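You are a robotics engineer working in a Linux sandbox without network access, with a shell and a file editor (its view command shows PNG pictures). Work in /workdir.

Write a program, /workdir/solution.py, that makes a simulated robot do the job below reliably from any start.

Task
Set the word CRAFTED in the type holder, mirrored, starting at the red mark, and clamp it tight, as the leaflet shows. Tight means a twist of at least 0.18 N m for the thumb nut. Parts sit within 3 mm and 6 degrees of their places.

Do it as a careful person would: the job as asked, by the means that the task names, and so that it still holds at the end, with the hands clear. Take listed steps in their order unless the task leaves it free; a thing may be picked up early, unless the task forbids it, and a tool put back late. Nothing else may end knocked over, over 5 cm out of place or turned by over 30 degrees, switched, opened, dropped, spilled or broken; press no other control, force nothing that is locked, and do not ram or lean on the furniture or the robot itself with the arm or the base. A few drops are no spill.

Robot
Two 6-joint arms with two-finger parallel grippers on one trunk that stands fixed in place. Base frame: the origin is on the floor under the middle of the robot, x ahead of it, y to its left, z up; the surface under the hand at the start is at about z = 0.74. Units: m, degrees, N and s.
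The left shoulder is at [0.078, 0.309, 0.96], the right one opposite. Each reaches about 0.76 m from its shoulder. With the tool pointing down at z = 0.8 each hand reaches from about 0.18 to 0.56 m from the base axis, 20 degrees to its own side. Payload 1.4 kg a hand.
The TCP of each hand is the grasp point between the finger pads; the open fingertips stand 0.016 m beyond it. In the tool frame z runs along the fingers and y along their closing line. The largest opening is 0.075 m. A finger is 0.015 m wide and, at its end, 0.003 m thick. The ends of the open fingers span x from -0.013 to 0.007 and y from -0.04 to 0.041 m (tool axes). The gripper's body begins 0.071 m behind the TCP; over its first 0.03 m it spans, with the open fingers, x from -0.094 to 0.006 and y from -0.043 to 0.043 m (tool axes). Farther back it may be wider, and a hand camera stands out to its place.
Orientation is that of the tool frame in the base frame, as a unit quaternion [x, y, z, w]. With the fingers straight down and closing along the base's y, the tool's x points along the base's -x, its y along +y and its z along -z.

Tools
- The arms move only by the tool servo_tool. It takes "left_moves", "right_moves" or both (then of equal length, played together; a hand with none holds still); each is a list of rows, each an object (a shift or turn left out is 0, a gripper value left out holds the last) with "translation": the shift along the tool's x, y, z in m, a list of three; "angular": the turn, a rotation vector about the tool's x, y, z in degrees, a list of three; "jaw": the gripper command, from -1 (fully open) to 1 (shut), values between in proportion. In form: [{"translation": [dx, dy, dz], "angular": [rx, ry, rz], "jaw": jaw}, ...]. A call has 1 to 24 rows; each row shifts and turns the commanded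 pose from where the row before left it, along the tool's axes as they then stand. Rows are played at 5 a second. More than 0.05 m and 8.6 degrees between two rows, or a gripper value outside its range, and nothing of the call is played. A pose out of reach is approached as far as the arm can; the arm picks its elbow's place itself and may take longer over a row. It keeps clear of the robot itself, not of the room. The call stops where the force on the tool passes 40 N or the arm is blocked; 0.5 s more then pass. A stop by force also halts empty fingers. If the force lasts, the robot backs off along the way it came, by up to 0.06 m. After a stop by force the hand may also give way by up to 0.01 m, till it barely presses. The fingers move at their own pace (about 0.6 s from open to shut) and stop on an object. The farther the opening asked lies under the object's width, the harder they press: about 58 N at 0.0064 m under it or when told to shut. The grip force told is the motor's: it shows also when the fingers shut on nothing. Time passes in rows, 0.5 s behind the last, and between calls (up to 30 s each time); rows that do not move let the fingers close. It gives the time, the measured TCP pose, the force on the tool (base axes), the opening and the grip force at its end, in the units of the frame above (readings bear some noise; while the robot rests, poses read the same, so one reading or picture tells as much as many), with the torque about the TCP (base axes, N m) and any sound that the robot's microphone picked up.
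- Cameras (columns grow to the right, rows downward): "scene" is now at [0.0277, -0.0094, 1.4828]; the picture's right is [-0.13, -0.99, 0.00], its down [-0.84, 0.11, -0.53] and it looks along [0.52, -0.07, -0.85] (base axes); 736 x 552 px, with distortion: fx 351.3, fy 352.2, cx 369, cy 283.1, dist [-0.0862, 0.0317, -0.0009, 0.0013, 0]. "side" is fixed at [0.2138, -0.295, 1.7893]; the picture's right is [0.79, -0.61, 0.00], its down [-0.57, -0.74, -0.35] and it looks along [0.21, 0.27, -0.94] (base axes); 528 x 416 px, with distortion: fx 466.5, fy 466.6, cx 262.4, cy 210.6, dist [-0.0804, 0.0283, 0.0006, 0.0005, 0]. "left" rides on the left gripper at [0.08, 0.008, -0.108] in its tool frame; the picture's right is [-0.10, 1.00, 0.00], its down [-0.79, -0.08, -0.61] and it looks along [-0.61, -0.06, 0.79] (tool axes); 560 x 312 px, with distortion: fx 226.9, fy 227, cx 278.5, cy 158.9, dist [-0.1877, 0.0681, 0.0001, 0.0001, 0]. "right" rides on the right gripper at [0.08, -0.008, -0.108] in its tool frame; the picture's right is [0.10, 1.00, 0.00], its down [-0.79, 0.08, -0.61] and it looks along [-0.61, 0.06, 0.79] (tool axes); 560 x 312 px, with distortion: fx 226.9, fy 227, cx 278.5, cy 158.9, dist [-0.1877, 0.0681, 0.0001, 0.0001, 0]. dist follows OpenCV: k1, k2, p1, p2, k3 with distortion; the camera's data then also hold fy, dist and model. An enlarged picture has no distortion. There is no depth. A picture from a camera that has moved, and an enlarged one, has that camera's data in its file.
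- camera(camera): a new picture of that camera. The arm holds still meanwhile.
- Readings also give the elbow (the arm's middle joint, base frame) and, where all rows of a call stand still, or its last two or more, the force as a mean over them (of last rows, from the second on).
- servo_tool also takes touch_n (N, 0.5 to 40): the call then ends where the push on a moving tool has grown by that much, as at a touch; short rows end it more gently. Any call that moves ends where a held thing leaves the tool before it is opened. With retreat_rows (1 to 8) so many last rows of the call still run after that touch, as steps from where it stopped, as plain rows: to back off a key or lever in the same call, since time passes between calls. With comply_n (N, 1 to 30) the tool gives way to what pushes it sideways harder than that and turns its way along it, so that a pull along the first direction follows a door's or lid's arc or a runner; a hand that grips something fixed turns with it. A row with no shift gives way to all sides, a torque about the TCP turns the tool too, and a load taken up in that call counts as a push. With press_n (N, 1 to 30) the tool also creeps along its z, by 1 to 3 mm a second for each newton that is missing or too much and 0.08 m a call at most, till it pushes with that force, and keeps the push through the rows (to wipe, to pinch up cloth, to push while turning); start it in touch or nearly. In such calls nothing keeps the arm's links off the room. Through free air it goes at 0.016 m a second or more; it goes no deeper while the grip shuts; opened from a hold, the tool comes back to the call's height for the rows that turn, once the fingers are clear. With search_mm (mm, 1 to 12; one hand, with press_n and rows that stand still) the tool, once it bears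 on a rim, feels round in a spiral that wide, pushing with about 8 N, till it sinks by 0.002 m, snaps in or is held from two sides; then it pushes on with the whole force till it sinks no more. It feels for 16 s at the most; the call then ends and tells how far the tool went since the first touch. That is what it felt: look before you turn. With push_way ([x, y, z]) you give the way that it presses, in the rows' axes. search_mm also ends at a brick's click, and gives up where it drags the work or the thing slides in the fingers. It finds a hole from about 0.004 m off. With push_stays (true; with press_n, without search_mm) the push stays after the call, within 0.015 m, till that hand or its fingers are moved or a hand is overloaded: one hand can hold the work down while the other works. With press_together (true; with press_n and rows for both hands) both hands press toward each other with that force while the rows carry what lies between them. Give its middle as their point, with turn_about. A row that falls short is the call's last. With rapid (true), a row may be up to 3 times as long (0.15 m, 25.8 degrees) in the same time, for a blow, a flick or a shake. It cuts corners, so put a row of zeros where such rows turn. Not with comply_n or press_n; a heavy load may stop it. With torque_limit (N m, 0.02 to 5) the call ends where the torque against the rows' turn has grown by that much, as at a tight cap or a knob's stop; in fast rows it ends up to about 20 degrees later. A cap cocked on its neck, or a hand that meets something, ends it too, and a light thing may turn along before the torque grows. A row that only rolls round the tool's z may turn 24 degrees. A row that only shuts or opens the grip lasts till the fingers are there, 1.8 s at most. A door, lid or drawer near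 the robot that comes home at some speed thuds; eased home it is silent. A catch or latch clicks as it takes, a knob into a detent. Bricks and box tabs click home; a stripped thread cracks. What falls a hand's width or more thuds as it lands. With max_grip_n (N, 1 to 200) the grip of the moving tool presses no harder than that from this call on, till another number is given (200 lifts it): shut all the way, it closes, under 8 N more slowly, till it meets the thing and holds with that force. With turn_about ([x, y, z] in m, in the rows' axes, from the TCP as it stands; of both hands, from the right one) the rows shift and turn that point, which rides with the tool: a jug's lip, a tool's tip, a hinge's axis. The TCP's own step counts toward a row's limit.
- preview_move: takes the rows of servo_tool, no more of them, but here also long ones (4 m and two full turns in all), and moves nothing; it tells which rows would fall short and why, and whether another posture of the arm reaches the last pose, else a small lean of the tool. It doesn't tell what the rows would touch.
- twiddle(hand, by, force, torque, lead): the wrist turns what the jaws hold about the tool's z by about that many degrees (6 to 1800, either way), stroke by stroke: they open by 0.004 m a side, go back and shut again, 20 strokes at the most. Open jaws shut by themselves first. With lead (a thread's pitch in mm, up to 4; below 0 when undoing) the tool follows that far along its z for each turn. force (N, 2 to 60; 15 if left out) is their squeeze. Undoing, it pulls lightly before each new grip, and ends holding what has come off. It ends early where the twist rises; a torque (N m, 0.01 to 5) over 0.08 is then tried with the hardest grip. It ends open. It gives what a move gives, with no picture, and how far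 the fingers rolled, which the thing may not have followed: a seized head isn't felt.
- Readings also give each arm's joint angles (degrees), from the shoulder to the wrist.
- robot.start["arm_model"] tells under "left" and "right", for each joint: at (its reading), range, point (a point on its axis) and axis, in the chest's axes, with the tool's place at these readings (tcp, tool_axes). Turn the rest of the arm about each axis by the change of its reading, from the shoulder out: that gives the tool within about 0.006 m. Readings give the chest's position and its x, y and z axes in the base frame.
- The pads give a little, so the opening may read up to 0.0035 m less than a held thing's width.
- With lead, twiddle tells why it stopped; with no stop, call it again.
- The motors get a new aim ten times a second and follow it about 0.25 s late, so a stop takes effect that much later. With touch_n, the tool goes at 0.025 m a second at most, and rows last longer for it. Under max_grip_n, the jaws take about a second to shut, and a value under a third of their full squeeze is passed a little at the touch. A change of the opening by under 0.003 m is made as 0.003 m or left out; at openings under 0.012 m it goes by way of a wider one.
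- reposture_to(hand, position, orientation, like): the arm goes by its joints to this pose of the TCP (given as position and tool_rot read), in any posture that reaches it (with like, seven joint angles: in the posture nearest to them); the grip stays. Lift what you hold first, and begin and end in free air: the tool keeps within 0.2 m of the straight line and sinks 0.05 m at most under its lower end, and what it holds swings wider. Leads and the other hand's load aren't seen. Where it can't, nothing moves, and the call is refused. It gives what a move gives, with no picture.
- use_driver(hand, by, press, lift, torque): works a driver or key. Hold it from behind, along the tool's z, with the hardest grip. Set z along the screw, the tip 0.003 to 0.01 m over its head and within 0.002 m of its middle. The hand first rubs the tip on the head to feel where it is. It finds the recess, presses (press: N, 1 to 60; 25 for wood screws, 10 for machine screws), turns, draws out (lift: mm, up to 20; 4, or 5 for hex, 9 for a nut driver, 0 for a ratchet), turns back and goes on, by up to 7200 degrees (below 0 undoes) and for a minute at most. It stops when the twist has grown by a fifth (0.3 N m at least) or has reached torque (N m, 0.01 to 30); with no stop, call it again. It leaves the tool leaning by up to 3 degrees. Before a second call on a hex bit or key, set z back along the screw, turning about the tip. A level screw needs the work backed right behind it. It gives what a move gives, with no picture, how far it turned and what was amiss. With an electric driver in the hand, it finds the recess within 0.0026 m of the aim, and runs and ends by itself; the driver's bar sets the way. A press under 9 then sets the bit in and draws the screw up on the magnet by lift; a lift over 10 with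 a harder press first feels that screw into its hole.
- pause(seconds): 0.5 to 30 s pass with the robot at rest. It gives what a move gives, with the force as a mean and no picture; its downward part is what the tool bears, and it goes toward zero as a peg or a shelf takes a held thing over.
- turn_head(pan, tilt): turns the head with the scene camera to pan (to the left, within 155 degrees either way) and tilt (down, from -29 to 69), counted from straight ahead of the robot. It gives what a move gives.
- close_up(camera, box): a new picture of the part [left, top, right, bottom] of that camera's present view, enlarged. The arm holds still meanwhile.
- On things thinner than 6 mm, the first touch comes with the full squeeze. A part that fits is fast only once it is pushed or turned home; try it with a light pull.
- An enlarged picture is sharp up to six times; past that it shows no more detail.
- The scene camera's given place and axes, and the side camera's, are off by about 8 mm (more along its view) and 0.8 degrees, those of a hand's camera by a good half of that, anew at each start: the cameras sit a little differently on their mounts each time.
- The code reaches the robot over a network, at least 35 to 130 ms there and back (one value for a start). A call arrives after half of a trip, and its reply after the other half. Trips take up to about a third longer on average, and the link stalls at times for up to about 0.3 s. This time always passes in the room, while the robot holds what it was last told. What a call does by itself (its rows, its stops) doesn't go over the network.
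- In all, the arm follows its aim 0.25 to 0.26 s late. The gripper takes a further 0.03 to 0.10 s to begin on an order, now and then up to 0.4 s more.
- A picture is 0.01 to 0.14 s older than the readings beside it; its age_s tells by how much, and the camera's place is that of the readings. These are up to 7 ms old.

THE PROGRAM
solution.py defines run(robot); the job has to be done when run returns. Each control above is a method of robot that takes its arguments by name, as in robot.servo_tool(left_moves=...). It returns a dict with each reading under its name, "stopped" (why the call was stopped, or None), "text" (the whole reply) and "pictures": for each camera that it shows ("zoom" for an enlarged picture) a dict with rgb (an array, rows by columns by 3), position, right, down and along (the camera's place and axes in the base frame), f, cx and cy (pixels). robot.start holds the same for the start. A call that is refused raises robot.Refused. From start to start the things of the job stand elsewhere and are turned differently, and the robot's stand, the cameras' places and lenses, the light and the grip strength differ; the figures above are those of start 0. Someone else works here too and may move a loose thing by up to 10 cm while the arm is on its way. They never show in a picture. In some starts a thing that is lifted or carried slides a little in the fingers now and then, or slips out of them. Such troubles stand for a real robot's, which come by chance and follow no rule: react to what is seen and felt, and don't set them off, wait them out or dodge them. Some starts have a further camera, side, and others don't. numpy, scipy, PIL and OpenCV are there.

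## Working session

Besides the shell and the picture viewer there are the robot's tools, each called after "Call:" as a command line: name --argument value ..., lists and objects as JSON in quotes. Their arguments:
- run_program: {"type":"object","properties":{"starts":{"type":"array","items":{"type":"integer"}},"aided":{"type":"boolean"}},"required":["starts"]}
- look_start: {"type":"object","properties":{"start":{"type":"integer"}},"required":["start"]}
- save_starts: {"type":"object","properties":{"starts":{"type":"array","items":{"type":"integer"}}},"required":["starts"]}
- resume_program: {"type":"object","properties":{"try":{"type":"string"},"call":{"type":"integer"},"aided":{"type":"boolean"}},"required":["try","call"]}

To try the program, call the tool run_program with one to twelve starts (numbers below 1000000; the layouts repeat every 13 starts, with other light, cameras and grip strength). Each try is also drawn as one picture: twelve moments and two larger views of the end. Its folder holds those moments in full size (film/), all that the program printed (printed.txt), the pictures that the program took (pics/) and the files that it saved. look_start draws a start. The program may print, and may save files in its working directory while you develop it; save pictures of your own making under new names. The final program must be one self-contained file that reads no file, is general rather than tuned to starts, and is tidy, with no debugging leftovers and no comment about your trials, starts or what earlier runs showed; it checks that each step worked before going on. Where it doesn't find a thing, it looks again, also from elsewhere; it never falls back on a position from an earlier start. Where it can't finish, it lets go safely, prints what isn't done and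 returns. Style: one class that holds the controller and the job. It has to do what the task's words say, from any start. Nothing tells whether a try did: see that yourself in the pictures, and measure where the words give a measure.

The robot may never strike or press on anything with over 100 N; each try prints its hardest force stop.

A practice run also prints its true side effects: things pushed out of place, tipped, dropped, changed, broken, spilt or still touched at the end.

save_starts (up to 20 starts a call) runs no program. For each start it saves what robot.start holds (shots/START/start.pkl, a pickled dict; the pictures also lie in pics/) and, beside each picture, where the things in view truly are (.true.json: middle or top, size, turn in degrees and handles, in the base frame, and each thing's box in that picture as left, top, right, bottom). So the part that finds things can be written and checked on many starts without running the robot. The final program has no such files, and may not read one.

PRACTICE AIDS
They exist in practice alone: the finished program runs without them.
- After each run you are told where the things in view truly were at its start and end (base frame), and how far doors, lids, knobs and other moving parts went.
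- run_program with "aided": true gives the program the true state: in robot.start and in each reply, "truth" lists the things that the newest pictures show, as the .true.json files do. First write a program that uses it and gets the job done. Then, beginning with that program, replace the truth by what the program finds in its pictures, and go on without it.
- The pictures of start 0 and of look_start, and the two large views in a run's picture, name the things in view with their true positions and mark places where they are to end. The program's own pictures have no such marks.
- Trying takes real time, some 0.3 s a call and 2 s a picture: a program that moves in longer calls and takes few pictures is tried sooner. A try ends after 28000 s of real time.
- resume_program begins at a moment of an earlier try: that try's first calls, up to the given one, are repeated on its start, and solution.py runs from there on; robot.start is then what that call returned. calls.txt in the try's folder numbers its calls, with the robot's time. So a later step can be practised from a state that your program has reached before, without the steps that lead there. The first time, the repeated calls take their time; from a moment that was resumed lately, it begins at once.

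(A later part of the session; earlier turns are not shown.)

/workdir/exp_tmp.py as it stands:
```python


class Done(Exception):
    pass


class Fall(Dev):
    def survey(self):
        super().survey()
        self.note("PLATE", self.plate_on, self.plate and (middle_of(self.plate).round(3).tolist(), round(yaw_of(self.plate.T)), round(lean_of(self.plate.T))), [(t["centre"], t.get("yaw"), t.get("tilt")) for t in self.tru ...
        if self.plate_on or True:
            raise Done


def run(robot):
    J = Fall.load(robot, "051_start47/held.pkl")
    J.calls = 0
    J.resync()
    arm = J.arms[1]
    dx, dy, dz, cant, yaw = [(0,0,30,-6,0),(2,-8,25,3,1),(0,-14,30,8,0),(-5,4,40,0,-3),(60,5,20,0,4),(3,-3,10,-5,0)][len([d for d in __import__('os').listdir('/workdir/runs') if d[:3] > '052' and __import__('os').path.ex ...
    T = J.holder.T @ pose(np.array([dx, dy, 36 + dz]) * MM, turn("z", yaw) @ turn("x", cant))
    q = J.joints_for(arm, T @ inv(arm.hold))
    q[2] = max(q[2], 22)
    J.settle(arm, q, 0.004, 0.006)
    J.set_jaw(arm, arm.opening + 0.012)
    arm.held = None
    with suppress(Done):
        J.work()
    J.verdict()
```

```bash
cd /workdir && ls && ls src && wc -l src/*.py && cat build.py && cat mk.sh mkf.sh
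```

```text
__pycache__
a.txt
all.py
arm.pkl
b.txt
base0.py
build.py
dev.py
ed.py
exp.py
exp_drop.py
exp_drop2.py
exp_fall.tpl
exp_full.py
exp_hold.py
exp_plate.tpl
exp_res.py
exp_res.tpl
exp_tmp.py
exp_wig.tpl
final.py
final_v1.py
he.pkl
kin0.py
lg.sh
m1.py
m2.py
m3.py
m4.py
m5.py
m6.py
m7.py
m8.py
m9.py
mk.sh
mkf.sh
mkp.sh
mkr.sh
mkw.sh
mon.txt
mont.py
pics
plot.py
runs
shots
solution.py
src
src_v1
src_v2
src_v3
src_v4
src_v5
src_v6
src_v7
start0
t1.py
t10.py
t11.py
t12.py
t13.py
t14.py
t15.py
t16.py
t17.py
t18.py
t19.py
t2.py
t20.py
t21.py
t22.py
t23.py
t3.py
t4.py
t5.py
t6.py
t7.py
t8.py
t9.py
t_plan.py
t_survey.py
tru.py
v1.py
v2.py
v3.py
v4.py
v5.py
vw.py
a_geom.py
b_parts.py
c_find.py
d_arm.py
e_job.py
f_survey.py
g_plan.py
h_hands.py
head.txt
z_dev.py
   319 src/a_geom.py
   111 src/b_parts.py
   196 src/c_find.py
   218 src/d_arm.py
   339 src/e_job.py
   330 src/f_survey.py
   172 src/g_plan.py
   371 src/h_hands.py
   180 src/z_dev.py
  2236 total
"""Builds final.py: the sources without the development notes."""
import ast, glob, sys
text = open('src/head.txt').read() + "".join(open(f).read() for f in sorted(glob.glob('src/[a-y]_*.py')))
lines = [l for l in text.split("\n") if not l.strip().startswith(("self.note(", "self.note2("))]
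text = "\n".join(lines).rstrip("\n") + "\n\n\ndef run(robot):\n    Typesetter(robot).work()\n"
ast.parse(text)
open('final.py', 'w').write(text)
print(len(lines), "lines; longest", max(map(len, lines)))
#!/bin/sh
cat src/[a-y]_*.py src/z_dev.py ${1:-exp.py} > solution.py
python3 -m py_compile solution.py
#!/bin/sh
sed "s#DROP#$1#; s#STOP#${2:-False}#" exp_fall.tpl > exp_tmp.py && ./mk.sh exp_tmp.py
```

```bash
cd /workdir && cp final_v1.py solution.py && cat src/head.txt src/a_geom.py src/b_parts.py
```

```text
"""Sets the word CRAFTED, mirrored, in the type holder and clamps it with the plate and the two thumb nuts.

The head's camera finds the parts; the hands' cameras correct the arms' errors before each grip and each placing.
"""
from contextlib import suppress
from functools import cache, lru_cache
from itertools import product
from types import SimpleNamespace as Record

import cv2
import numpy as np
from numpy.lib.stride_tricks import sliding_window_view
from scipy.linalg import block_diag
from scipy.ndimage import gaussian_filter1d
from scipy.spatial import ConvexHull
from scipy.spatial.transform import Rotation

MM = 0.001
UP = np.array([0.0, 0.0, 1.0])


# ---------------------------------------------------------------- poses

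def pose(p=(0, 0, 0), R=None):
    T = np.eye(4)
    T[:3, 3] = p
    if R is not None:
        T[:3, :3] = R
    return T


def turn(axis, degrees):
    axis = np.eye(3)["xyz".index(axis)] if isinstance(axis, str) else unit(axis)
    return Rotation.from_rotvec(axis * np.radians(degrees)).as_matrix()


def flat(p, yaw):
    return pose(p, turn("z", yaw))


def inv(T):
    return pose(-T[:3, :3].T @ T[:3, 3], T[:3, :3].T)


def apply(T, points):
    return np.asarray(points, float) @ T[:3, :3].T + T[:3, 3]


def placed(poses, points):
    """The points as each of an array of poses places them."""
    return poses[..., None, :3, 3] + points @ np.swapaxes(poses[..., :3, :3], -1, -2)


def shifted(T, by):
    return pose(by) @ T


def unit(v):
    v = np.asarray(v, float)
    return v / np.maximum(np.linalg.norm(v, axis=-1, keepdims=True), 1e-12)


def wrap(degrees, period=360.0):
    return (degrees + period / 2) % period - period / 2


def heading(v):
    return float(np.degrees(np.arctan2(v[1], v[0])))


def yaw_of(T):
    return heading(T[:3, 0])


def lean_of(T):
    return float(np.degrees(np.arccos(np.clip(T[2, 2], -1, 1))))


def rotvec(R):
    return Rotation.from_matrix(R).as_rotvec()


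def gap(A, B):
    """Shift (m) and turn (rad), in the base axes, that lead from pose A to pose B."""
    return np.r_[B[:3, 3] - A[:3, 3], rotvec(B[:3, :3] @ A[:3, :3].T)]


def nudged(T, twist):
    return pose(T[:3, 3] + twist[:3], Rotation.from_rotvec(twist[3:]).as_matrix() @ T[:3, :3])


def apart(A, B):
    """Distance in the table's plane between two poses or points."""
    a, b = (np.asarray(v)[:2, 3] if np.ndim(v) == 2 else np.asarray(v)[:2] for v in (A, B))
    return float(np.linalg.norm(a - b))


# ---------------------------------------------------------------- shapes

def slab(x0, x1, y0, y1, z):
    return [(x, y, z) for x in (x0, x1) for y in (y0, y1)]


def box(x0, x1, y0, y1, z0, z1):
    return slab(x0, x1, y0, y1, z0) + slab(x0, x1, y0, y1, z1)


def ring(x, y, z, r, n=24):
    return [(x + r * np.cos(a), y + r * np.sin(a), z) for a in np.arange(n) * 2 * np.pi / n]


def loop(points):
    return [(p, q) for p, q in zip(points, list(points[1:]) + [points[0]])]


def planes_of(corners):
    return np.unique(ConvexHull(np.array(corners, float)).equations.round(6), axis=0) * [1, 1, 1, MM]


def shape(solids, marks=(), step=1.0, tones=None, creases=True, veils=()):
    """A rigid thing made of convex solids (corner lists, mm), with points sampled on its edges.

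    Marks are further lines on its surface, veils are solids that only hide what lies behind them.
    Solids of one tone show no edge where they are flush.
    """
    lines = []
    for corners in solids:
        hull = ConvexHull(np.array(corners, float))
        for i, others in enumerate(hull.neighbors):
            for k, j in enumerate(others):
                if i < j and hull.equations[i, :3] @ hull.equations[j, :3] < 0.9999:
                    lines.append((*hull.points[np.delete(hull.simplices[i], k)], False))
    lines += [(np.array(p, float), np.array(q, float), True) for p, q in marks]
    points, tangents, marked = [], [], []
    for p, q, mark in lines:
        n = int(round(np.linalg.norm(q - p) / step + 0.2 * mark))
        points += [p + (q - p) * (i + 0.5) / n for i in range(n)]
        tangents += [unit(q - p)] * n
        marked += [mark] * n
    hulls = [planes_of(corners) for corners in [*solids, *veils]]
    corners = np.concatenate([np.array(c, float) for c in [*solids, *veils]]) * MM
    return Record(hulls=hulls, tones=tones or [0] * len(hulls), corners=corners, creases=creases,
                  points=np.array(points) * MM, tangents=np.array(tangents), marked=np.array(marked))


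def joined(parts):
    """One shape out of several (shape, pose) parts."""
    hulls = [planes @ inv(T) for form, T in parts for planes in form.hulls]
    tones = [tone + 10 * k for k, (form, _) in enumerate(parts) for tone in form.tones]
    columns = zip(*[(apply(T, form.corners), apply(T, form.points), form.tangents @ T[:3, :3].T, form.marked) for form, T in parts])
    corners, points, tangents, marked = map(np.concatenate, columns)
    return Record(hulls=hulls, tones=tones, corners=corners, creases=True, points=points, tangents=tangents, marked=marked)


def cast(form, T, origin, rays, margin=0.0):
    """Distance, surface normal and tone where each ray first meets the shape."""
    origin, rays = apply(inv(T), origin), rays @ T[:3, :3]
    depth, normal, tone = np.full(len(rays), np.inf), np.zeros((len(rays), 3)), np.full(len(rays), -1)
    for planes, colour in zip(form.hulls, form.tones):
        slope = rays @ planes[:, :3].T
        slope[np.abs(slope) < 1e-9] = 1e-9
        t = -(planes[:, :3] @ origin + planes[:, 3] - margin) / slope
        entries = np.where(slope < 0, t, -np.inf)
        enter, leave = entries.max(1), np.where(slope > 0, t, np.inf).min(1)
        hit = (enter < leave) & (enter > 0) & (enter < depth)
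        depth[hit], normal[hit], tone[hit] = enter[hit], planes[entries.argmax(1)[hit], :3], colour
    return depth, normal, tone


# ---------------------------------------------------------------- pictures

def camera_pose(picture):
    axes = np.column_stack([picture[k] for k in ("right", "down", "along")])
    return pose(picture["position"], Rotation.from_matrix(axes).as_matrix())


def view_of(picture, T):
    """An enlarged picture (no distortion) taken from camera pose T."""
    rgb = np.asarray(picture["rgb"], np.float32)
    soft = cv2.GaussianBlur(np.sqrt(rgb + 6), (0, 0), 0.9)
    gx, gy = (cv2.Sobel(soft, cv2.CV_32F, *order, scale=0.125) for order in ((1, 0), (0, 1)))
    grain = float(np.median(np.sqrt((gx ** 2).sum(2))))
    return Record(rgb=rgb, soft=soft, gx=gx, gy=gy, grain=grain, T=T, f=float(picture["f"]),
                  centre=np.array([picture["cx"], picture["cy"]], float), size=np.array(rgb.shape[1::-1]))


def project(view, points):
    local = apply(inv(view.T), points)
    return view.centre + view.f * local[..., :2] / np.maximum(local[..., 2:], 0.01)


def rays_of(view, pixels):
    xy = (np.asarray(pixels, float) - view.centre) / view.f
    return unit(np.concatenate([xy, np.ones_like(xy[..., :1])], -1)) @ view.T[:3, :3].T


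def on_plane(view, pixels, z):
    rays = rays_of(view, pixels)
    return view.T[:3, 3] + rays * (z - view.T[2, 3]) / rays[..., 2:]


def inside(view, pixels, border=2):
    return np.all((pixels > border) & (pixels < view.size - 1 - border), -1)


def sample(image, pixels):
    grid = np.asarray(pixels, np.float32)
    flat_grid = grid.reshape(len(grid), -1, 2)
    values = cv2.remap(image, flat_grid[..., 0], flat_grid[..., 1], cv2.INTER_LINEAR, borderMode=cv2.BORDER_REPLICATE)
    return values.reshape(grid.shape[:-1] + image.shape[2:])


def edge_pixels(view, T, points, tangents):
    """Pixels of a shape's edge points, and the edges' normals in the picture."""
    world = apply(T, points)
    pixels = project(view, world)
    along = unit(project(view, world + 1e-4 * tangents @ T[:3, :3].T) - pixels)
    return world, pixels, along[:, ::-1] * [-1, 1]


def visible_edges(view, form, T, covers=()):
    """Indices of the edge points that show in the view; covers are (shape, pose) pairs that may hide them."""
    world, pixels, normals = edge_pixels(view, T, form.points, form.tangents)
    keep = np.flatnonzero(inside(view, pixels, 4) & (apply(inv(view.T), world)[:, 2] > 0.03))
    eye = view.T[:3, 3]
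    pixels, normals, distance = pixels[keep], normals[keep], np.linalg.norm(world[keep] - eye, axis=1)
    straight = rays_of(view, pixels)
    shows = cast(form, T, eye, straight, -0.03 * MM)[0] > distance - 0.3 * MM
    for other, place in covers:
        shows &= cast(other, place, eye, straight, 0.6 * MM)[0] > distance - 2 * MM
    (d1, n1, t1), (d2, n2, t2) = (cast(form, T, eye, rays_of(view, pixels + s * normals)) for s in (-0.6, 0.6))
    step = np.abs(np.minimum(d1, 9) - np.minimum(d2, 9)) > 1.5 * MM + 6 * distance / view.f
    differs = (t1 != t2) | form.creases & (((n1 * n2).sum(1) < 0.87) & (t1 >= 0) | step)
    shows &= differs | form.marked[keep]
    return keep[shows][np.sort(np.unique(np.round(pixels[shows] / 2) @ [1, 4096], return_index=True)[1])]


def balance(normals):
    """Weights of edge points that keep one direction from outvoting the others."""
    weights = 1 / (((normals @ normals[::len(normals) // 100 + 1].T) ** 8).mean(1) + 0.1)
    return weights / weights.sum()


def edge_strength(view, pixels, normals):
    """From 0 to 1: how clearly the picture has an edge of that direction at each pixel."""
    gx, gy = sample(view.gx, pixels), sample(view.gy, pixels)
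    nx, ny = (normals[:, k].reshape((-1,) + (1,) * (gx.ndim - 1)) for k in (0, 1))
    across, along = ((gx * nx + gy * ny) ** 2).sum(-1), ((gy * nx - gx * ny) ** 2).sum(-1)
    return across / (across + 6 * along + (3.5 * view.grain + 0.04) ** 2) * inside(view, pixels, 1)


def best_shift(view, form, T, covers, reach):
    """Slide the shape's edges over the picture by up to reach (m); gives the score and the moved pose."""
    chosen = visible_edges(view, form, T, covers)
    if len(chosen) < 12:
        return 0.0, T
    chosen = chosen[::len(chosen) // 250 + 1]
    world, pixels, normals = edge_pixels(view, T, form.points[chosen], form.tangents[chosen])
    scale = np.median(apply(inv(view.T), world)[:, 2]) / view.f
    radius = reach / scale
    offsets = np.linspace(-radius, radius, 2 * min(int(radius / 1.5) + 1, 40) + 1)
    grid = np.stack(np.meshgrid(offsets, offsets), -1)
    score = np.tensordot(balance(normals), edge_strength(view, pixels[:, None, None] + grid, normals), 1)
    score = cv2.GaussianBlur(score.astype(np.float32), (0, 0), 0.8) * (1 - 0.08 * (grid ** 2).sum(-1) / radius ** 2)
    best = np.unravel_index(score.argmax(), score.shape)
    return float(score[best]), shifted(T, view.T[:3, :2] @ grid[best] * scale)


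def edge_offsets(view, pixels, normals, reach):
    """For each edge point, how far along its normal the picture's edge lies, and how clear it is."""
    steps = np.arange(-reach - 1, reach + 1.1, 0.5)
    along = normals[:, ::-1] * [1, -1]
    line = pixels[:, None] + normals[:, None] * steps[:, None]
    profile = sum(sample(view.soft, line + k * along[:, None]) for k in (-2, 0, 2)) / 3
    slope = np.linalg.norm(gaussian_filter1d(profile, 0.8, axis=1, order=1, mode="nearest"), axis=2) * 2
    clear = slope ** 2 / (slope ** 2 + (2.5 * view.grain + 0.03) ** 2)
    peak = (slope[:, 1:-1] >= slope[:, :-2]) & (slope[:, 1:-1] > slope[:, 2:])
    merit = peak * (clear * slope ** 0.3)[:, 1:-1] * np.exp(-0.5 * (steps[1:-1] / (0.6 * reach)) ** 2)
    rows, best = np.arange(len(pixels)), merit.argmax(1) + 1
    before, at, after = (slope[rows, best + k] for k in (-1, 0, 1))
    fine = np.clip(0.5 * (before - after) / np.minimum(before - 2 * at + after, -1e-9), -1, 1)
    return steps[best] + 0.5 * fine, clear[rows, best] * (merit.max(1) > 0)


def refine(sights, T, prior, spread, covers=(), reaches=(8, 6, 4, 3, 2, 2)):
    """Fit a rigid group to the edges in pictures; each sight is a view and its (shape, pose in the group) parts.

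    prior is the expected pose and spread its uncertainty: a 6 x 6 covariance of gap(prior, T).
    """
    stiffness = np.linalg.inv(spread)
    support, count, information = 0.0, 0, stiffness
    for round_, reach in enumerate(reaches):
        if round_ % 3 == 0:
            chosen = [(view, form, place, visible_edges(view, form, T @ place, list(covers) + [
                (other, T @ at) for other, at in parts if at is not place])) for view, parts in sights for form, place in parts]
        rows, offsets, weights, directions = [], [], [], []
        for view, form, place, index in chosen:
            if len(index):
                world, pixels, normals = edge_pixels(view, T @ place, form.points[index], form.tangents[index])
                offset, clear = edge_offsets(view, pixels, normals, reach)
                depth = apply(inv(view.T), world)[:, 2:]
                pull = np.c_[normals * view.f, -((pixels - view.centre) * normals).sum(1)] / depth @ view.T[:3, :3].T
                rows.append(np.c_[pull, np.cross(world - T[:3, 3], pull)])
                offsets.append(offset)
                weights.append(clear)
                directions.append(normals)
        if not rows:
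            break
        J, offset, clear, normals = map(np.concatenate, (rows, offsets, weights, directions))
        twist, back = np.zeros(6), gap(T, prior)
        for scale in (1.0, 0.6, 0.4, 0.3, 0.3):
            weight = clear / (1 + ((offset - J @ twist) / (scale * reach)) ** 2) ** 2
            weight *= min(1.0, 150 / len(offset)) / (0.35 * reach) ** 2
            information = J.T @ (J * weight[:, None]) + stiffness
            twist = np.linalg.solve(information, J.T @ (weight * offset) + stiffness @ back)
        T = nudged(T, twist)
        support, count = float(clear * np.exp(-0.5 * ((offset - J @ twist) / 0.8) ** 2) @ balance(normals)), len(offset)
    return Record(T=T, support=support, count=count, spread=np.linalg.inv(information))


def spread_of(shift, degrees):
    """Covariance of a pose from its uncertainty in place (m) and in turn, each one number or one for each base axis."""
    return np.diag(np.r_[np.broadcast_to(shift, 3), np.radians(np.broadcast_to(degrees, 3))] ** 2)


# ---------------------------------------------------------------- the parts (mm)

TABLE = 0.74
BOARD, RAILS = 0.006, 0.008
WORD = "CRAFTED"
SPACER = "spacer"
ROW = [*WORD, SPACER]
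WIDTHS = {"C": 14.7, "R": 15.1, "A": 16.7, "F": 12.1, "T": 14.3, "E": 12.6, "D": 15.8, "P": 13.4, "G": 16.1,
          SPACER: 12.0, "brass": 14.5}
HOLDER_END, HOLDER_TOP, SLOT_END, SLOT_FLOOR, STUD_AT, STUD_TOP = 115.15, 21.5, 58.1, 10.0, 97.2, 36.0
RED_MARK = np.array([0.053, -0.028, 0])
PLATE_LENGTH, PLATE_END = 0.2244, 0.0855
PLATE_SEAT, PLATE_TOP, THREAD_START, NUT_HEIGHT = 22.0, 26.0, 32.0, 11.0
FLOORS = TABLE + np.array([0.0008, BOARD + 0.0013, HOLDER_TOP * MM + 0.0013])
NUT_OVER = pose([0, 0, NUT_HEIGHT * MM], turn("x", 180))


def bend(x, y, rx, ry, start, end, n=9):
    """Points on a slightly squared ellipse."""
    angles = np.radians(np.linspace(start, end, n))
    c, s = np.cos(angles), np.sin(angles)
    r = (np.abs(c) ** 2.25 + np.abs(s) ** 2.25) ** (-1 / 2.25)
    return list(zip(x + rx * r * c, y + ry * r * s))


def glyph_outlines():
    """The raised faces as they look from above: mirrored. Outlines run anticlockwise, holes clockwise."""
    return {
        "C": [bend(-0.1, 0, 6.2, 6.4, -155, 151, 24) + bend(-0.3, 0, 3.5, 4.3, 146, -150, 18)],
        "G": [bend(0, 0, 7, 6.4, -145, 154, 24) + bend(-0.1, 0, 4.1, 4.3, 150, -135, 18)
              + [(-4.1, -1.8), (-0.6, -1.8), (-0.6, 0.3), (-6.8, 0.3), (-6.8, -3.7)]],
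        "R": [[(6.35, -6.3), (6.35, 6.3)] + bend(-1, 2.6, 4.7, 3.7, 90, 248) + [(-6.3, -6.3), (-3, -6.3), (0.3, -1.45), (3.45, -1.45), (3.45, -6.3)],
              [(3.45, 4.15), (3.45, 0.6)] + bend(-0.3, 2.4, 2.4, 1.78, 270, 90, 7)],
        "P": [[(5.5, -6.3), (5.5, 6.3)] + bend(-0.6, 2.22, 4.9, 4.08, 90, 270) + [(2.65, -1.85), (2.65, -6.3)],
              [(2.65, 4.2), (2.65, 0.2)] + bend(-0.1, 2.2, 2.6, 2, 270, 90, 7)],
        "D": [[(6.7, -6.3), (6.7, 6.3)] + bend(0.9, 0, 7.6, 6.3, 90, 270, 13),
              [(3.85, 4.2), (3.85, -4.2)] + bend(0.9, 0, 4.6, 4.2, 270, 90, 11)],
        "A": [[(7.1, -6.3), (1.7, 6.3), (-1.7, 6.3), (-7.1, -6.3), (-4.2, -6.3), (-2.95, -3.1), (2.95, -3.1), (4.2, -6.3)],
              [(2.2, -1.1), (-2.2, -1.1), (0, 4.3)]],
        "F": [[(4.9, -6.3), (4.9, 6.3), (-4.9, 6.3), (-4.9, 4.2), (2.05, 4.2), (2.05, 0.4), (-4.7, 0.4), (-4.7, -1.7), (2.05, -1.7), (2.05, -6.3)]],
        "E": [[(5.15, -6.3), (5.15, 6.3), (-4.8, 6.3), (-4.8, 4.2), (2.45, 4.2), (2.45, 1.15), (-4.3, 1.15), (-4.3, -0.95), (2.45, -0.95),
               (2.45, -4.2), (-5.15, -4.2), (-5.15, -6.3)]],
        "T": [[(1.45, -6.3), (1.45, 4.2), (5.9, 4.2), (5.9, 6.3), (-5.9, 6.3), (-5.9, 4.2), (-1.45, 4.2), (-1.45, -6.3)]],
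    }


GLYPHS = glyph_outlines()


def packed(name):
    """A piece's pose in the holder when the row is pushed up to the red mark."""
    before = sum(WIDTHS[other] for other in ROW[:ROW.index(name)])
    return pose(np.array([SLOT_END - before - WIDTHS[name] / 2, 0, SLOT_FLOOR]) * MM)


@cache
def piece_shape(name, width=None):
    """A letter or the spacer: x along the row, y away from the reader, z up from its foot."""
    x, top = (width or WIDTHS[name]) / 2, 25.0 if name == SPACER else 27.0
    foot = slab(1 - x, x - 1, -9, 9, 0) + box(-x, x, -10, 10, 1, 12)
    body = box(-x, x, -8, 8, 12, top - 0.8) + slab(0.8 - x, x - 0.8, -7.2, 7.2, top)
    outlines = GLYPHS.get(name, [])
    marks = [line for outline in outlines for line in loop([(u, v, 30) for u, v in outline])]
    veils = [] if name == SPACER else [box(1.4 - x, x - 1.4, -6.2, 6.2, top, 29.6)]
    return shape([foot, body], marks, 0.7, veils=veils)


@cache
def holder_shape():
    """x runs along the slot towards the red mark."""
    solids = [box(-HOLDER_END, HOLDER_END, -30, 30, 2, SLOT_FLOOR)]
    for s in (-1, 1):
        section = ((10.3, SLOT_FLOOR), (10.3, HOLDER_TOP - 1), (11.3, HOLDER_TOP), (30, HOLDER_TOP), (30, SLOT_FLOOR))
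        solids += [box(s * SLOT_END, s * HOLDER_END, -30, 30, SLOT_FLOOR, HOLDER_TOP),
                   [(x, s * y, z) for x in (-SLOT_END, SLOT_END) for y, z in section]]
    studs = [ring(x, 0, HOLDER_TOP, 3, 16) + ring(x, 0, STUD_TOP - 0.6, 3, 16) + ring(x, 0, STUD_TOP, 2.4, 16) for x in (-STUD_AT, STUD_AT)]
    seams = loop([(x * HOLDER_END, y * 30, SLOT_FLOOR + 0.4) for x, y in ((-1, -1), (1, -1), (1, 1), (-1, 1))])
    return shape(solids + studs + [box(44, 62, -32, -20.6, 2, 22.6)], seams, 1.5, [0] * 5 + [1, 1, 2])


@cache
def plate_shape():
    solids = [box(-58.9, 58.9, s * 8.85, s * 19, 0.15, 3.85) for s in (-1, 1)]
    outline = [(58.9, -19), (58.9, 19)] + bend(106.7, 13.5, 5.5, 5.5, 0, 90, 5) + bend(106.7, -13.5, 5.5, 5.5, -90, 0, 5)
    solids += [[(s * x, y, z) for x, y in outline for z in (0.15, 3.85)] for s in (-1, 1)]
    return shape(solids, loop(ring(STUD_AT, 0, 3.9, 3.4, 20)) + loop(ring(-STUD_AT, 0, 3.9, 3.4, 20)), 1.5)


@cache
def nut_shape():
    rings = [ring(0, 0, z, r, 48) for z, r in ((0, 12.4), (0.8, 13.2), (NUT_HEIGHT - 0.8, 13.2), (NUT_HEIGHT, 12.4))]
    return shape([sum(rings, [])], loop(ring(0, 0, NUT_HEIGHT, 4.05, 24)) + loop(ring(0, 0, 0, 4.05, 24)))


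@lru_cache(64)
def finger_shape(opening):
    """Both fingers in the tool frame; only their outline near the tips is used for fitting."""
    solids = []
    for s in (-1, 1):
        def section(x, z, inner, outer):
            return [(x, s * (opening / 2 + y), z) for y in (inner, outer)]
        tip = section(4.8, 15, 0.1, 3.1) + section(0, 16.5, 0.1, 3.1) + section(-9.8, 11.65, 0.1, 3.1)
        middle = section(-28.6, -13.7, 0.35, 7.5) + section(6.5, -13.7, 0.35, 7.5)
        root = section(6.5, -30, 4.3, 14.5) + section(-50, -30, 4.3, 14.5)
        solids += [tip + middle, middle + root, root + section(6.5, -71, 5, 25) + section(-90, -71, 5, 25)]
    form = shape(solids, step=0.7, creases=False)
    near = form.points[:, 2] > -29 * MM
    form.points, form.tangents, form.marked = form.points[near], form.tangents[near], form.marked[near]
    return form
```

```bash
cd /workdir && cat src/c_find.py src/d_arm.py
```

```text
# ---------------------------------------------------------------- finding things in the head's pictures

PATCH = 0.5 * MM
FACE_ANGLES = np.arange(0, 360, 6)
STANCES = {"upright": np.eye(3), "side": turn("y", 90), "front": turn("y", 98) @ turn("z", 90), "head": turn("y", 180)}
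LYING = ("side", "front")


def thing(name, form, T, stance="upright", doubt=spread_of([0.0015, 0.0015, 0.0007], [0.2, 0.2, 2.5]), support=0.0):
    """Something in the room.

    doubt is the covariance of its pose, tried lists the names that were found not to fit it, and the fingertips stay above floor.
    """
    return Record(identity=object(), name=name, form=form, T=T, stance=stance, doubt=doubt, support=support, sure=False, tried=[], floor=FLOORS[0])


def kinds_of(name):
    """The ways in which a thing may rest, as (name, shape, stance). A letter that doesn't stand is just a brass piece of its width."""
    if name == "nut":
        return [(name, nut_shape(), stance) for stance in ("upright", "side")]
    fallen = ("brass", piece_shape("brass", WIDTHS[name])) if name in GLYPHS else (name, piece_shape(name))
    return [(name, piece_shape(name), "upright")] + [(*fallen, stance) for stance in (*LYING, "head")]


def block(name, outline, height, slant=(0, 0)):
    """An obstacle over an outline on the table (m); its top may be shifted by slant."""
    corners = [(*(p + np.multiply(k, slant)), TABLE + k * height) for p in outline for k in (0, 1)]
    corners = np.array(corners) / MM
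    return thing(name, Record(hulls=[planes_of(corners)], tones=[0], corners=corners * MM), pose())


def middle_of(item):
    corners = item.form.corners
    return apply(item.T, (corners.min(0) + corners.max(0)) / 2)


def resting(form, stance, place, yaw):
    """The pose of a shape that rests with its middle over a place on the ground."""
    R = turn("z", yaw) @ stance
    middle = R @ (form.corners.min(0) + form.corners.max(0)) / 2
    return pose([place[0] - middle[0], place[1] - middle[1], place[2] - (form.corners @ R[2]).min()], R)


def materials(view, cloth):
    """Masks of what the picture shows, told by each pixel's colour beside that of the table's cloth."""
    level = np.log(cv2.GaussianBlur(view.rgb, (0, 0), 0.7) + 4) - np.log(cloth + 4)
    warm, cold = level[..., 0] - level[..., 1], level[..., 2] - level[..., 1]
    red = (warm > 0.65) & (cold > -0.35)
    return Record(green=(warm < 0.09) & (np.abs(cold) < 0.09), red=red, brass=(cold < -0.42) & ~red,
                  wood=(warm > 0.2) & (cold < -0.04) & (cold > -0.42) & ~red,
                  grey=(warm + cold > 0.15) & (cold > 0.03) & ~red, light=level[..., 1])


def morph(mask, operation, size):
    return cv2.morphologyEx(mask.astype(np.uint8), operation, cv2.getStructuringElement(cv2.MORPH_ELLIPSE, (size, size))) > 0


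def blobs(mask, least=1):
    """The pixel lists of a mask's connected parts, the largest first."""
    count, labels, stats, _ = cv2.connectedComponentsWithStats(mask.astype(np.uint8))
    order = sorted(range(1, count), key=lambda k: -stats[k, 4])
    return [np.argwhere(labels == k)[:, ::-1].astype(float) for k in order if stats[k, 4] >= least]


def filled(view, pixels, margin=0):
    """The mask of the convex hull of some pixels, widened by margin."""
    mask = np.zeros(view.rgb.shape[:2], np.uint8)
    cv2.fillConvexPoly(mask, cv2.convexHull(np.round(np.clip(pixels, -9000, 9000)).astype(np.int32)), 1)
    return morph(mask, cv2.MORPH_DILATE, 2 * margin + 1)


def silhouette(view, item, margin=0):
    return filled(view, project(view, apply(item.T, item.form.corners)), margin)


def oblong(view, pixels, z):
    """Middle, direction of the long side, length and corners of the rectangle around pixels at height z."""
    rectangle = cv2.minAreaRect((on_plane(view, pixels, z)[:, :2] / MM).astype(np.float32))
    middle, (a, b), angle = rectangle
    return Record(middle=np.array(middle) * MM, yaw=angle + 90 * (b > a), length=max(a, b) * MM, width=min(a, b) * MM,
                  corners=cv2.boxPoints(rectangle).astype(float) * MM)


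def fit(view, form, T, spread, covers=(), reach=0.0, reaches=(5, 4, 3, 2, 2)):
    """Fit one shape to one picture, after a search within reach (m) if one is given."""
    start = best_shift(view, form, T, covers, reach)[1] if reach else T
    return refine([(view, [(form, pose())])], start, T, spread, covers, reaches)


def slopes(image):
    return np.stack([cv2.Sobel(image, cv2.CV_32F, *order, scale=0.125) for order in ((1, 0), (0, 1))])


@cache
def face_patterns():
    """The brightness slopes of each letter's face at each angle, as rows of unit length."""
    rows = []
    for outlines in GLYPHS.values():
        for angle in FACE_ANGLES:
            mask = np.zeros((160, 160), np.uint8)
            corners = [np.array(outline) * MM @ turn("z", angle)[:2, :2].T * 4 / PATCH + 79.5 for outline in outlines]
            cv2.fillPoly(mask, [np.round(16 * c).astype(np.int32) for c in corners], 255, shift=4)
            face = cv2.resize(mask, (40, 40), interpolation=cv2.INTER_AREA).astype(np.float32)
            rows.append(unit(slopes(cv2.GaussianBlur(face, (0, 0), 0.8)).ravel()))
    return np.array(rows, np.float32)


def read_face(view, place, z, reach, expected=None):
    """The letter that best matches a face at height z within reach of a place, with its score, middle and yaw."""
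    n = int(reach / PATCH)
    steps = (np.arange(-n - 20, n + 20) + 0.5) * PATCH
    x, y = np.meshgrid(place[0] + steps, place[1] + steps)
    soft = sample(view.soft, project(view, np.stack([x, y, np.full_like(x, z)], -1)))
    slope = slopes(soft[..., 1] - 0.3 * soft[..., 2])
    slope /= np.sqrt((slope ** 2).sum(0) + 0.25 ** 2)
    windows = sliding_window_view(slope, (2, 40, 40)).reshape((2 * n + 1) ** 2, -1)
    scores = (face_patterns() @ windows.T).reshape(len(GLYPHS), len(FACE_ANGLES), 2 * n + 1, 2 * n + 1) / 20
    name, score = max(zip(GLYPHS, scores), key=lambda pair: pair[1].max() + 0.05 * (pair[0] == expected))
    angle, row, column = np.unravel_index(score.argmax(), score.shape)
    return Record(name=name, score=float(score.max()), yaw=FACE_ANGLES[angle], place=np.array(place[:2]) + (np.array([column, row]) - n) * PATCH)


def locate(view, form, T, spread, covers, reach, axis=UP):
    """The best fit of a shape near pose T; where the first try is poor, it is tried turned about an axis, nearer and farther."""
    size = np.ptp(form.corners, axis=0).max()
    swing, depth = min(np.degrees(0.006 / size), 10), unit(T[:3, 3] - view.T[:3, 3]) * reach / 3
    best = None
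    for angle, nearer in ((0, 0), (1, 0), (-1, 0), (0, 1), (0, -1), (2, 0), (-2, 0), (1, 1), (-1, 1), (1, -1), (-1, -1)):
        start = nudged(T, np.r_[depth * nearer, np.radians(swing * angle) * np.asarray(axis)])
        start = best_shift(view, form, start, covers, reach)[1]
        found = refine([(view, [(form, pose())])], start, T, spread, covers, (9, 8, 6, 5, 4, 3, 2, 2))
        if best is None or found.support > best.support:
            best = found
        if best.support > 0.66:
            break
    return best


def cloth_colour(view):
    """The colour of the table's cloth: the median of the greenest pixels."""
    rgb = cv2.GaussianBlur(view.rgb, (0, 0), 2)[::3, ::3].reshape(-1, 3)
    green = np.log((rgb[:, 1] + 4) ** 2 / (rgb[:, 0] + 4) ** 1.5 / (rgb[:, 2] + 4) ** 0.5)
    tint = np.log(rgb[:, 2] + 4) - np.log(rgb[:, 1] + 4)
    chosen = green > np.quantile(green, 0.85) - 0.04
    return np.median(rgb[chosen & (np.abs(tint - np.median(tint[chosen])) < 0.1)], 0)


def sight_of(view, closer):
    """A wide view sorted into materials, with the part that shows the table; closer takes a close view of a point."""
    seen = materials(view, cloth_colour(view))
    table = morph(filled(view, blobs(morph(seen.green, cv2.MORPH_OPEN, 5))[0]), cv2.MORPH_ERODE, 9)
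    table &= on_plane(view, np.indices(table.shape)[::-1].transpose(1, 2, 0), TABLE)[..., 0] > 0.25
    return Record(view=view, materials=seen, table=table, closer=closer, close_views=[])


def dark_bars(sight, known, sheen):
    """Rectangles around the long dark things, leaving out the known ones. Grey may be lighter by sheen."""
    seen = sight.materials
    dark = ~seen.green & ~seen.brass & (seen.light < sheen * seen.grey - 0.12) & sight.table
    for item in known:
        dark &= ~silhouette(sight.view, item, 3)
    bars = [oblong(sight.view, pixels, TABLE + 0.016) for pixels in blobs(morph(dark, cv2.MORPH_OPEN, 3), 150)]
    return [bar for bar in bars if 0.06 < bar.length < 0.3]


def holder_guesses(sight, marks):
    """For each red mark, the pose round it at which the holder best covers what is iron and leaves the cloth beside it free."""
    seen, guesses = sight.materials, []
    iron = (seen.grey | seen.red | ~seen.green & (seen.light < -0.12)).astype(np.float32)
    top, beside = (np.array([(x, y, HOLDER_TOP) for x in range(-110, 111, 10) for y in ys]) * MM for ys in ((-20, 0, 20), (-58, 44)))
    for point in marks:
        poses = np.array([flat([*point[:2], TABLE], yaw) @ pose(-RED_MARK) for yaw in range(0, 360, 2)])
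        covered, around = (sample(iron, project(sight.view, placed(poses, points))).mean(1) for points in (top, beside))
        merit = gaussian_filter1d(covered - around, 1.5, mode="wrap")
        if merit.max() > 0.35:
            guesses.append((merit.max(), poses[merit.argmax()]))
    return [T for _, T in sorted(guesses, key=lambda guess: -guess[0])]


def close_view(sight, point):
    """A close view that shows the point well inside; a new one is only taken if none does."""
    for view in sight.close_views:
        if inside(view, project(view, point), 0.035 * view.f / np.linalg.norm(point - view.T[:3, 3])):
            return view
    sight.close_views.append(sight.closer(point))
    return sight.close_views[-1]


def differences(before, view):
    """Where a view differs from an earlier one of the same camera pose."""
    if before is None:
        return np.ones(view.rgb.shape[:2], bool)
    change = cv2.GaussianBlur(np.log(view.rgb + 12) - np.log(before.rgb + 12), (0, 0), 1.0)
    return np.abs(change - np.median(change, (0, 1))).max(2) > 0.11


# ---------------------------------------------------------------- the arms
# Joints, in degrees: swing, shoulder, elbow, wrist pitch, wrist side, roll.

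ARM_BASES = {"left": (0.06, 0.3, 0), "right": (0.06, -0.3, 0)}
SHOULDER_OUT, UPPER_ARM, FOREARM, WRIST, HAND, HAND_OFFSET = 0.02, 0.264, 0.2523, 0.074, 0.1663, 0.044
ELBOW_CROOK = np.radians(13.76)
JOINT_RANGE = np.array([(-100, -60, 20, -85, -84, -116), (100, 100, 165, 85, 84, 116)])
STRETCHED = 45
DOWN = np.diag([-1.0, 1.0, -1.0])

# Friction and play make a joint's end place depend on the way it came, so exact moves always end in these directions.
APPROACH = np.array([-1, 1, 1, -1, 1, 1])
BACK_OFF = np.array([1.3, 0, 1.5, 0, 1.8, 1.6])
LAG_ON, LAG_BACK = np.array([0.37, 1.6, 0.3, 1.1, 1.0, 0.7]), np.array([0.43, 1.9, 1.25, 1.35, 1.2, 0.9])
PLAY = np.array([0.185, 0, 0, 0, 0.175, 0.12])

# An arm's error: six joint offsets, a shift of its base, and a twist of the tool that holds only near the present posture.
LOCAL_DOUBT = spread_of(0.0025, 0.7)
ARM_DOUBT = block_diag(np.diag([2.0, 2, 2, 2.5, 2.5, 2]) ** 2, np.eye(3) * 0.01 ** 2, LOCAL_DOUBT)


def fk(base, q):
    swing, shoulder, elbow, wrist, side, roll = np.radians(q)
    out, left = np.array([np.cos(swing), np.sin(swing), 0]), np.array([-np.sin(swing), np.cos(swing), 0])
    fore, pitch = shoulder + elbow - ELBOW_CROOK, shoulder + elbow + wrist - np.pi / 2
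    ahead, under = np.cos(pitch) * out - np.sin(pitch) * UP, -np.sin(pitch) * out - np.cos(pitch) * UP
    centre = (base + (SHOULDER_OUT + UPPER_ARM * np.sin(shoulder) + FOREARM * np.sin(fore)) * out
              + (UPPER_ARM * np.cos(shoulder) + FOREARM * np.cos(fore)) * UP + WRIST * ahead)
    z, y0 = np.cos(side) * ahead + np.sin(side) * left, np.cos(side) * left - np.sin(side) * ahead
    x, y = np.cos(roll) * under + np.sin(roll) * y0, np.cos(roll) * y0 - np.sin(roll) * under
    return pose(centre + HAND * z + HAND_OFFSET * x, np.column_stack([x, y, z]))


def ik(base, T):
    """Joints for a pose or an array of poses; out of reach, the elbow comes out straight."""
    x, z = T[..., :3, 0], T[..., :3, 2]
    centre = T[..., :3, 3] - HAND * z - HAND_OFFSET * x - base
    swing = np.arctan2(centre[..., 1], centre[..., 0])
    out = np.stack([np.cos(swing), np.sin(swing), 0 * swing], -1)
    side = np.arcsin(np.clip((z * np.cross(UP, out)).sum(-1), -1, 1))
    pitch = np.arctan2(-z[..., 2], (z * out).sum(-1))
    r = np.hypot(centre[..., 0], centre[..., 1]) - SHOULDER_OUT - WRIST * np.cos(pitch)
    h = centre[..., 2] + WRIST * np.sin(pitch)
    fold = np.arccos(np.clip((r * r + h * h - UPPER_ARM ** 2 - FOREARM ** 2) / (2 * UPPER_ARM * FOREARM), -1, 1))
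    shoulder = np.arctan2(r, h) - np.arctan2(FOREARM * np.sin(fold), UPPER_ARM + FOREARM * np.cos(fold))
    elbow = fold + ELBOW_CROOK
    under = -np.sin(pitch)[..., None] * out - np.cos(pitch)[..., None] * UP
    roll = np.arctan2((np.cross(under, x) * z).sum(-1), (under * x).sum(-1))
    return np.degrees(np.stack([swing, shoulder, elbow, pitch - shoulder - elbow + np.pi / 2, side, roll], -1))


def jacobian(base, q):
    """The tool's twist for a degree of each joint."""
    T = fk(base, q)
    return np.column_stack([gap(T, fk(base, q + 0.01 * joint)) / 0.01 for joint in np.eye(6)])


def lifted(base, q, rise):
    """Joints that put the TCP straight above where q has it, by the shoulder and the wrist alone."""
    q = np.array(q, float)
    goal = fk(base, q)[:3, 3] + rise * UP
    for _ in range(3):
        at = fk(base, q)[:3, 3]
        moves = np.column_stack([fk(base, q + np.eye(6)[k])[:3, 3] - at for k in (1, 3)])
        q[[1, 3]] += np.linalg.lstsq(moves, goal - at, rcond=None)[0]
    q[3] = np.clip(q[3], -84, 84)
    return q


def strain(q):
    """A cost that grows as joints near their limits, and is infinite where they leave no room to work."""
    q = np.asarray(q)
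    room = np.stack([q[..., 2] - 25, 150 - q[..., 2], 79 - np.abs(q[..., 3]), 78 - np.abs(q[..., 4]),
                     112 - np.abs(q[..., 5]), q[..., 1] + 25, 75 - np.abs(q[..., 0])], -1)
    cost = np.maximum(1 - room / [25, 10, 10, 15, 15, 10, 10], 0) ** 2 @ [3.5, 1, 1, 1, 1, 1, 1]
    return np.where(room.min(-1) < 0, np.inf, cost)


def between(a, b, count):
    return [a + (b - a) * (i + 1) / count for i in range(count)]


def rows_to(arm, T):
    """Rows of servo_tool that lead the arm's commanded pose on to T, rounded as finely as the robot takes them."""
    way, rows = gap(arm.aim, T), []
    for left in range(int(max(np.linalg.norm(way[:3]) / 0.048, np.degrees(np.linalg.norm(way[3:])) / 8.4)) + 1, 0, -1):
        step = inv(arm.aim) @ nudged(arm.aim, gap(arm.aim, T) / left)
        shift, spin = step[:3, 3].round(4), np.degrees(rotvec(step[:3, :3])).round(2)
        arm.aim = arm.aim @ pose(shift, Rotation.from_rotvec(np.radians(spin)).as_matrix())
        rows.append({"translation": shift.tolist(), "angular": spin.tolist()})
    return rows


def jaw_for(opening):
    return float(np.clip(1 - opening / 0.038, -1, 1))


@lru_cache(1024)
def hand_turn(yaw, tilt):
    """The tool's axes with its closing line level: pointing down, tipped by tilt towards the heading yaw."""
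    return turn("z", yaw) @ turn("y", -tilt) @ DOWN


def finger_face(step):
    """Points (x, z in mm) that fill the side view of a finger up to the gripper's body."""
    outline = np.array([(6.5, -71), (6.5, 8), (4.8, 15), (0, 16.5), (-9.8, 11.65), (-28.6, -13.7), (-94, -71)], np.float32)
    rim = [p + (q - p) * k for p, q in loop(outline) for k in np.arange(0, 1, step / np.linalg.norm(q - p))]
    grid = [(x, z) for x in np.arange(-30, 7, step) for z in np.arange(-14, 16, step)]
    return np.array(rim + [p for p in grid if cv2.pointPolygonTest(outline, p, False) > 0], float)


PAD = finger_face(1.0) * MM


@lru_cache(64)
def hand_points(opening_mm):
    """Points on the fingers, and on the gripper's body and the camera, in the tool frame."""
    face = finger_face(5.0)
    thickness = np.interp(face[:, 1], [-54, -30, -13.7, 16.5], [24.5, 14.5, 7.5, 3.1])
    fingers = [np.column_stack([face[:, 0], s * (opening_mm / 2 + k * thickness), face[:, 1]]) for s in (-1, 1) for k in (0, 1)]
    body = [(x, y, z) for x, z in ((-94, -71), (-94, -101), (6, -71)) for y in range(-44, 45, 11)]
    camera = [(x, y, z) for x, z in ((69, -116), (80, -108), (91, -99), (100, -110), (108, -122)) for y in range(-24, 25, 12)]
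    wrist = [point for z in (-140, -200) for point in ring(-44, 0, z, 40, 8)]
    return np.concatenate(fingers) * MM, np.array(body + camera + wrist) * MM


def clearance(points, obstacles):
    """The least distance from each set of points (last axis but one) to the obstacles, up to 0.03 m."""
    low, high = points.min(-2), points.max(-2)
    least = np.full(points.shape[:-2], 0.03)
    for item in obstacles:
        corners = apply(item.T, item.form.corners)
        near = np.all((low < corners.max(0) + 0.03) & (high > corners.min(0) - 0.03), -1)
        local = apply(inv(item.T), points[near])
        close = np.all((local > item.form.corners.min(0) - 0.03) & (local < item.form.corners.max(0) + 0.03), -1)
        distance = np.full(close.shape, 0.03)
        distance[close] = np.min([(local[close] @ planes[:, :3].T + planes[:, 3]).max(-1) for planes in item.form.hulls], 0)
        least[near] = np.minimum(least[near], distance.min(-1))
    return least


def grip_pose(place, yaw, tilt, low, high, front=None, back=None):
    """The tool's pose with the fingertips down to height low on a thing that reaches up to high.

    What the pads cover is centred over place; or, along the heading, it ends at front or begins at back from there.
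    """
    R = hand_turn(0, tilt)
    ahead, up = PAD @ R[0, [0, 2]], PAD @ R[2, [0, 2]]
    covered = ahead[up - up.min() < high - low]
    shift = front - covered.max() if front is not None else back - covered.min() if back is not None else -covered.mean()
    return flat([place[0], place[1], low - up.min()], yaw) @ pose([shift, 0, 0], R)


def bearing(item):
    """The heading that a thing's grips are counted from: towards its head if it lies, else its x."""
    return heading(item.T[:3, 2]) if item.stance in LYING else yaw_of(item.T)


def is_round(item):
    """Whether a thing can be gripped alike from every heading."""
    return item.name == "nut" and item.stance not in LYING


def grip_on(item, swivel, tilt):
    """The tool's pose on a thing. The pads stay clear of a piece's side that meets its neighbour; far away, the tips alone take it."""
    corners, yaw = apply(item.T, item.form.corners), bearing(item) + swivel
    foot, top = corners[:, 2].min(), corners[:, 2].max()
    if item.stance in LYING:
        free, low = (0.0025, 0.0064) if item.name == "nut" else (0.0135, 0.0035)
        edge = {0: {"back": free}, 180: {"front": -free}}.get(swivel)
        return grip_pose(item.T[:3, 3] if edge else middle_of(item), yaw, tilt, max(foot + low, item.floor), top, **edge or {})
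    if item.name not in WIDTHS:
        middle, (low, high) = middle_of(item), (-0.003, 0.0055) if item.name == "nut" else (-0.0045, 0.002)
        return grip_pose(middle, yaw, tilt, max(middle[2] + low, item.floor), max(middle[2], item.floor) + high)
    side = (WIDTHS[item.name] / 2 - 1) * MM
    edge = {"front": 0.0055} if tilt > STRETCHED else {0: {"front": side}, 180: {"back": -side}}.get(swivel, {})
    return grip_pose(middle_of(item), yaw, tilt, foot + np.interp(tilt, [STRETCHED, 55], [0.0148, 0.0193]), min(top, foot + 0.027), **edge)


def plate_grip(plate, swivel, tilt, cant, along):
    """The tool's pose on the plate, some way along it from its middle, and canted about its length to gain reach."""
    middle = middle_of(plate)
    place = middle + along * plate.T[:3, 0] - 0.15 * MM * abs(cant) * UP
    return pose(place, turn(plate.T[:3, 0], cant)) @ shifted(grip_on(plate, swivel, tilt), -middle)


def within_jaws(item, tool):
    """The corners of a thing that lie between the open fingers."""
    return item.form.corners[np.abs(apply(inv(tool) @ item.T, item.form.corners)[:, 1]) < 0.05]


def width_across(item, tool):
    """The least and the greatest width that the jaws may find on a thing."""
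    corners = within_jaws(item, tool)
    if item.name in WIDTHS:
        corners = corners[corners[:, 2] > 0.0125] if abs(item.T[:3, 2] @ tool[:3, 1]) < 0.1 else corners
    span = np.ptp(apply(item.T, corners) @ tool[:3, 1])
    square = is_round(item) or np.abs(item.T[:3, :3].T @ tool[:3, 1]).max() > 0.985
    doubt = 0.0025 * (item.name == "brass")
    return (span if square else 0.012) - doubt, span + doubt


def hold_on(item, tool):
    """A thing's pose in the tool frame once the pads have centred it and turned it square."""
    corners = within_jaws(item, tool)
    middle = apply(item.T, (corners.min(0) + corners.max(0)) / 2)
    across = item.T[:3, np.abs(item.T[:3, :3].T @ tool[:3, 1]).argmax()]
    angle = wrap(heading(tool[:3, 1]) - heading(across), 180) * (not is_round(item))
    return shifted(inv(tool) @ flat(middle, angle) @ shifted(item.T, -middle), [0, -apply(inv(tool), middle)[1], 0])


def set_down_pose(form, hold, place, yaw, tilt):
    """The tool's pose that rests a held shape on the table at a place."""
    tool = pose(R=hand_turn(yaw, tilt))
    corners = apply(tool @ hold, form.corners)
    return shifted(tool, [*(place - corners.mean(0)[:2]), TABLE - corners[:, 2].min()])
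```

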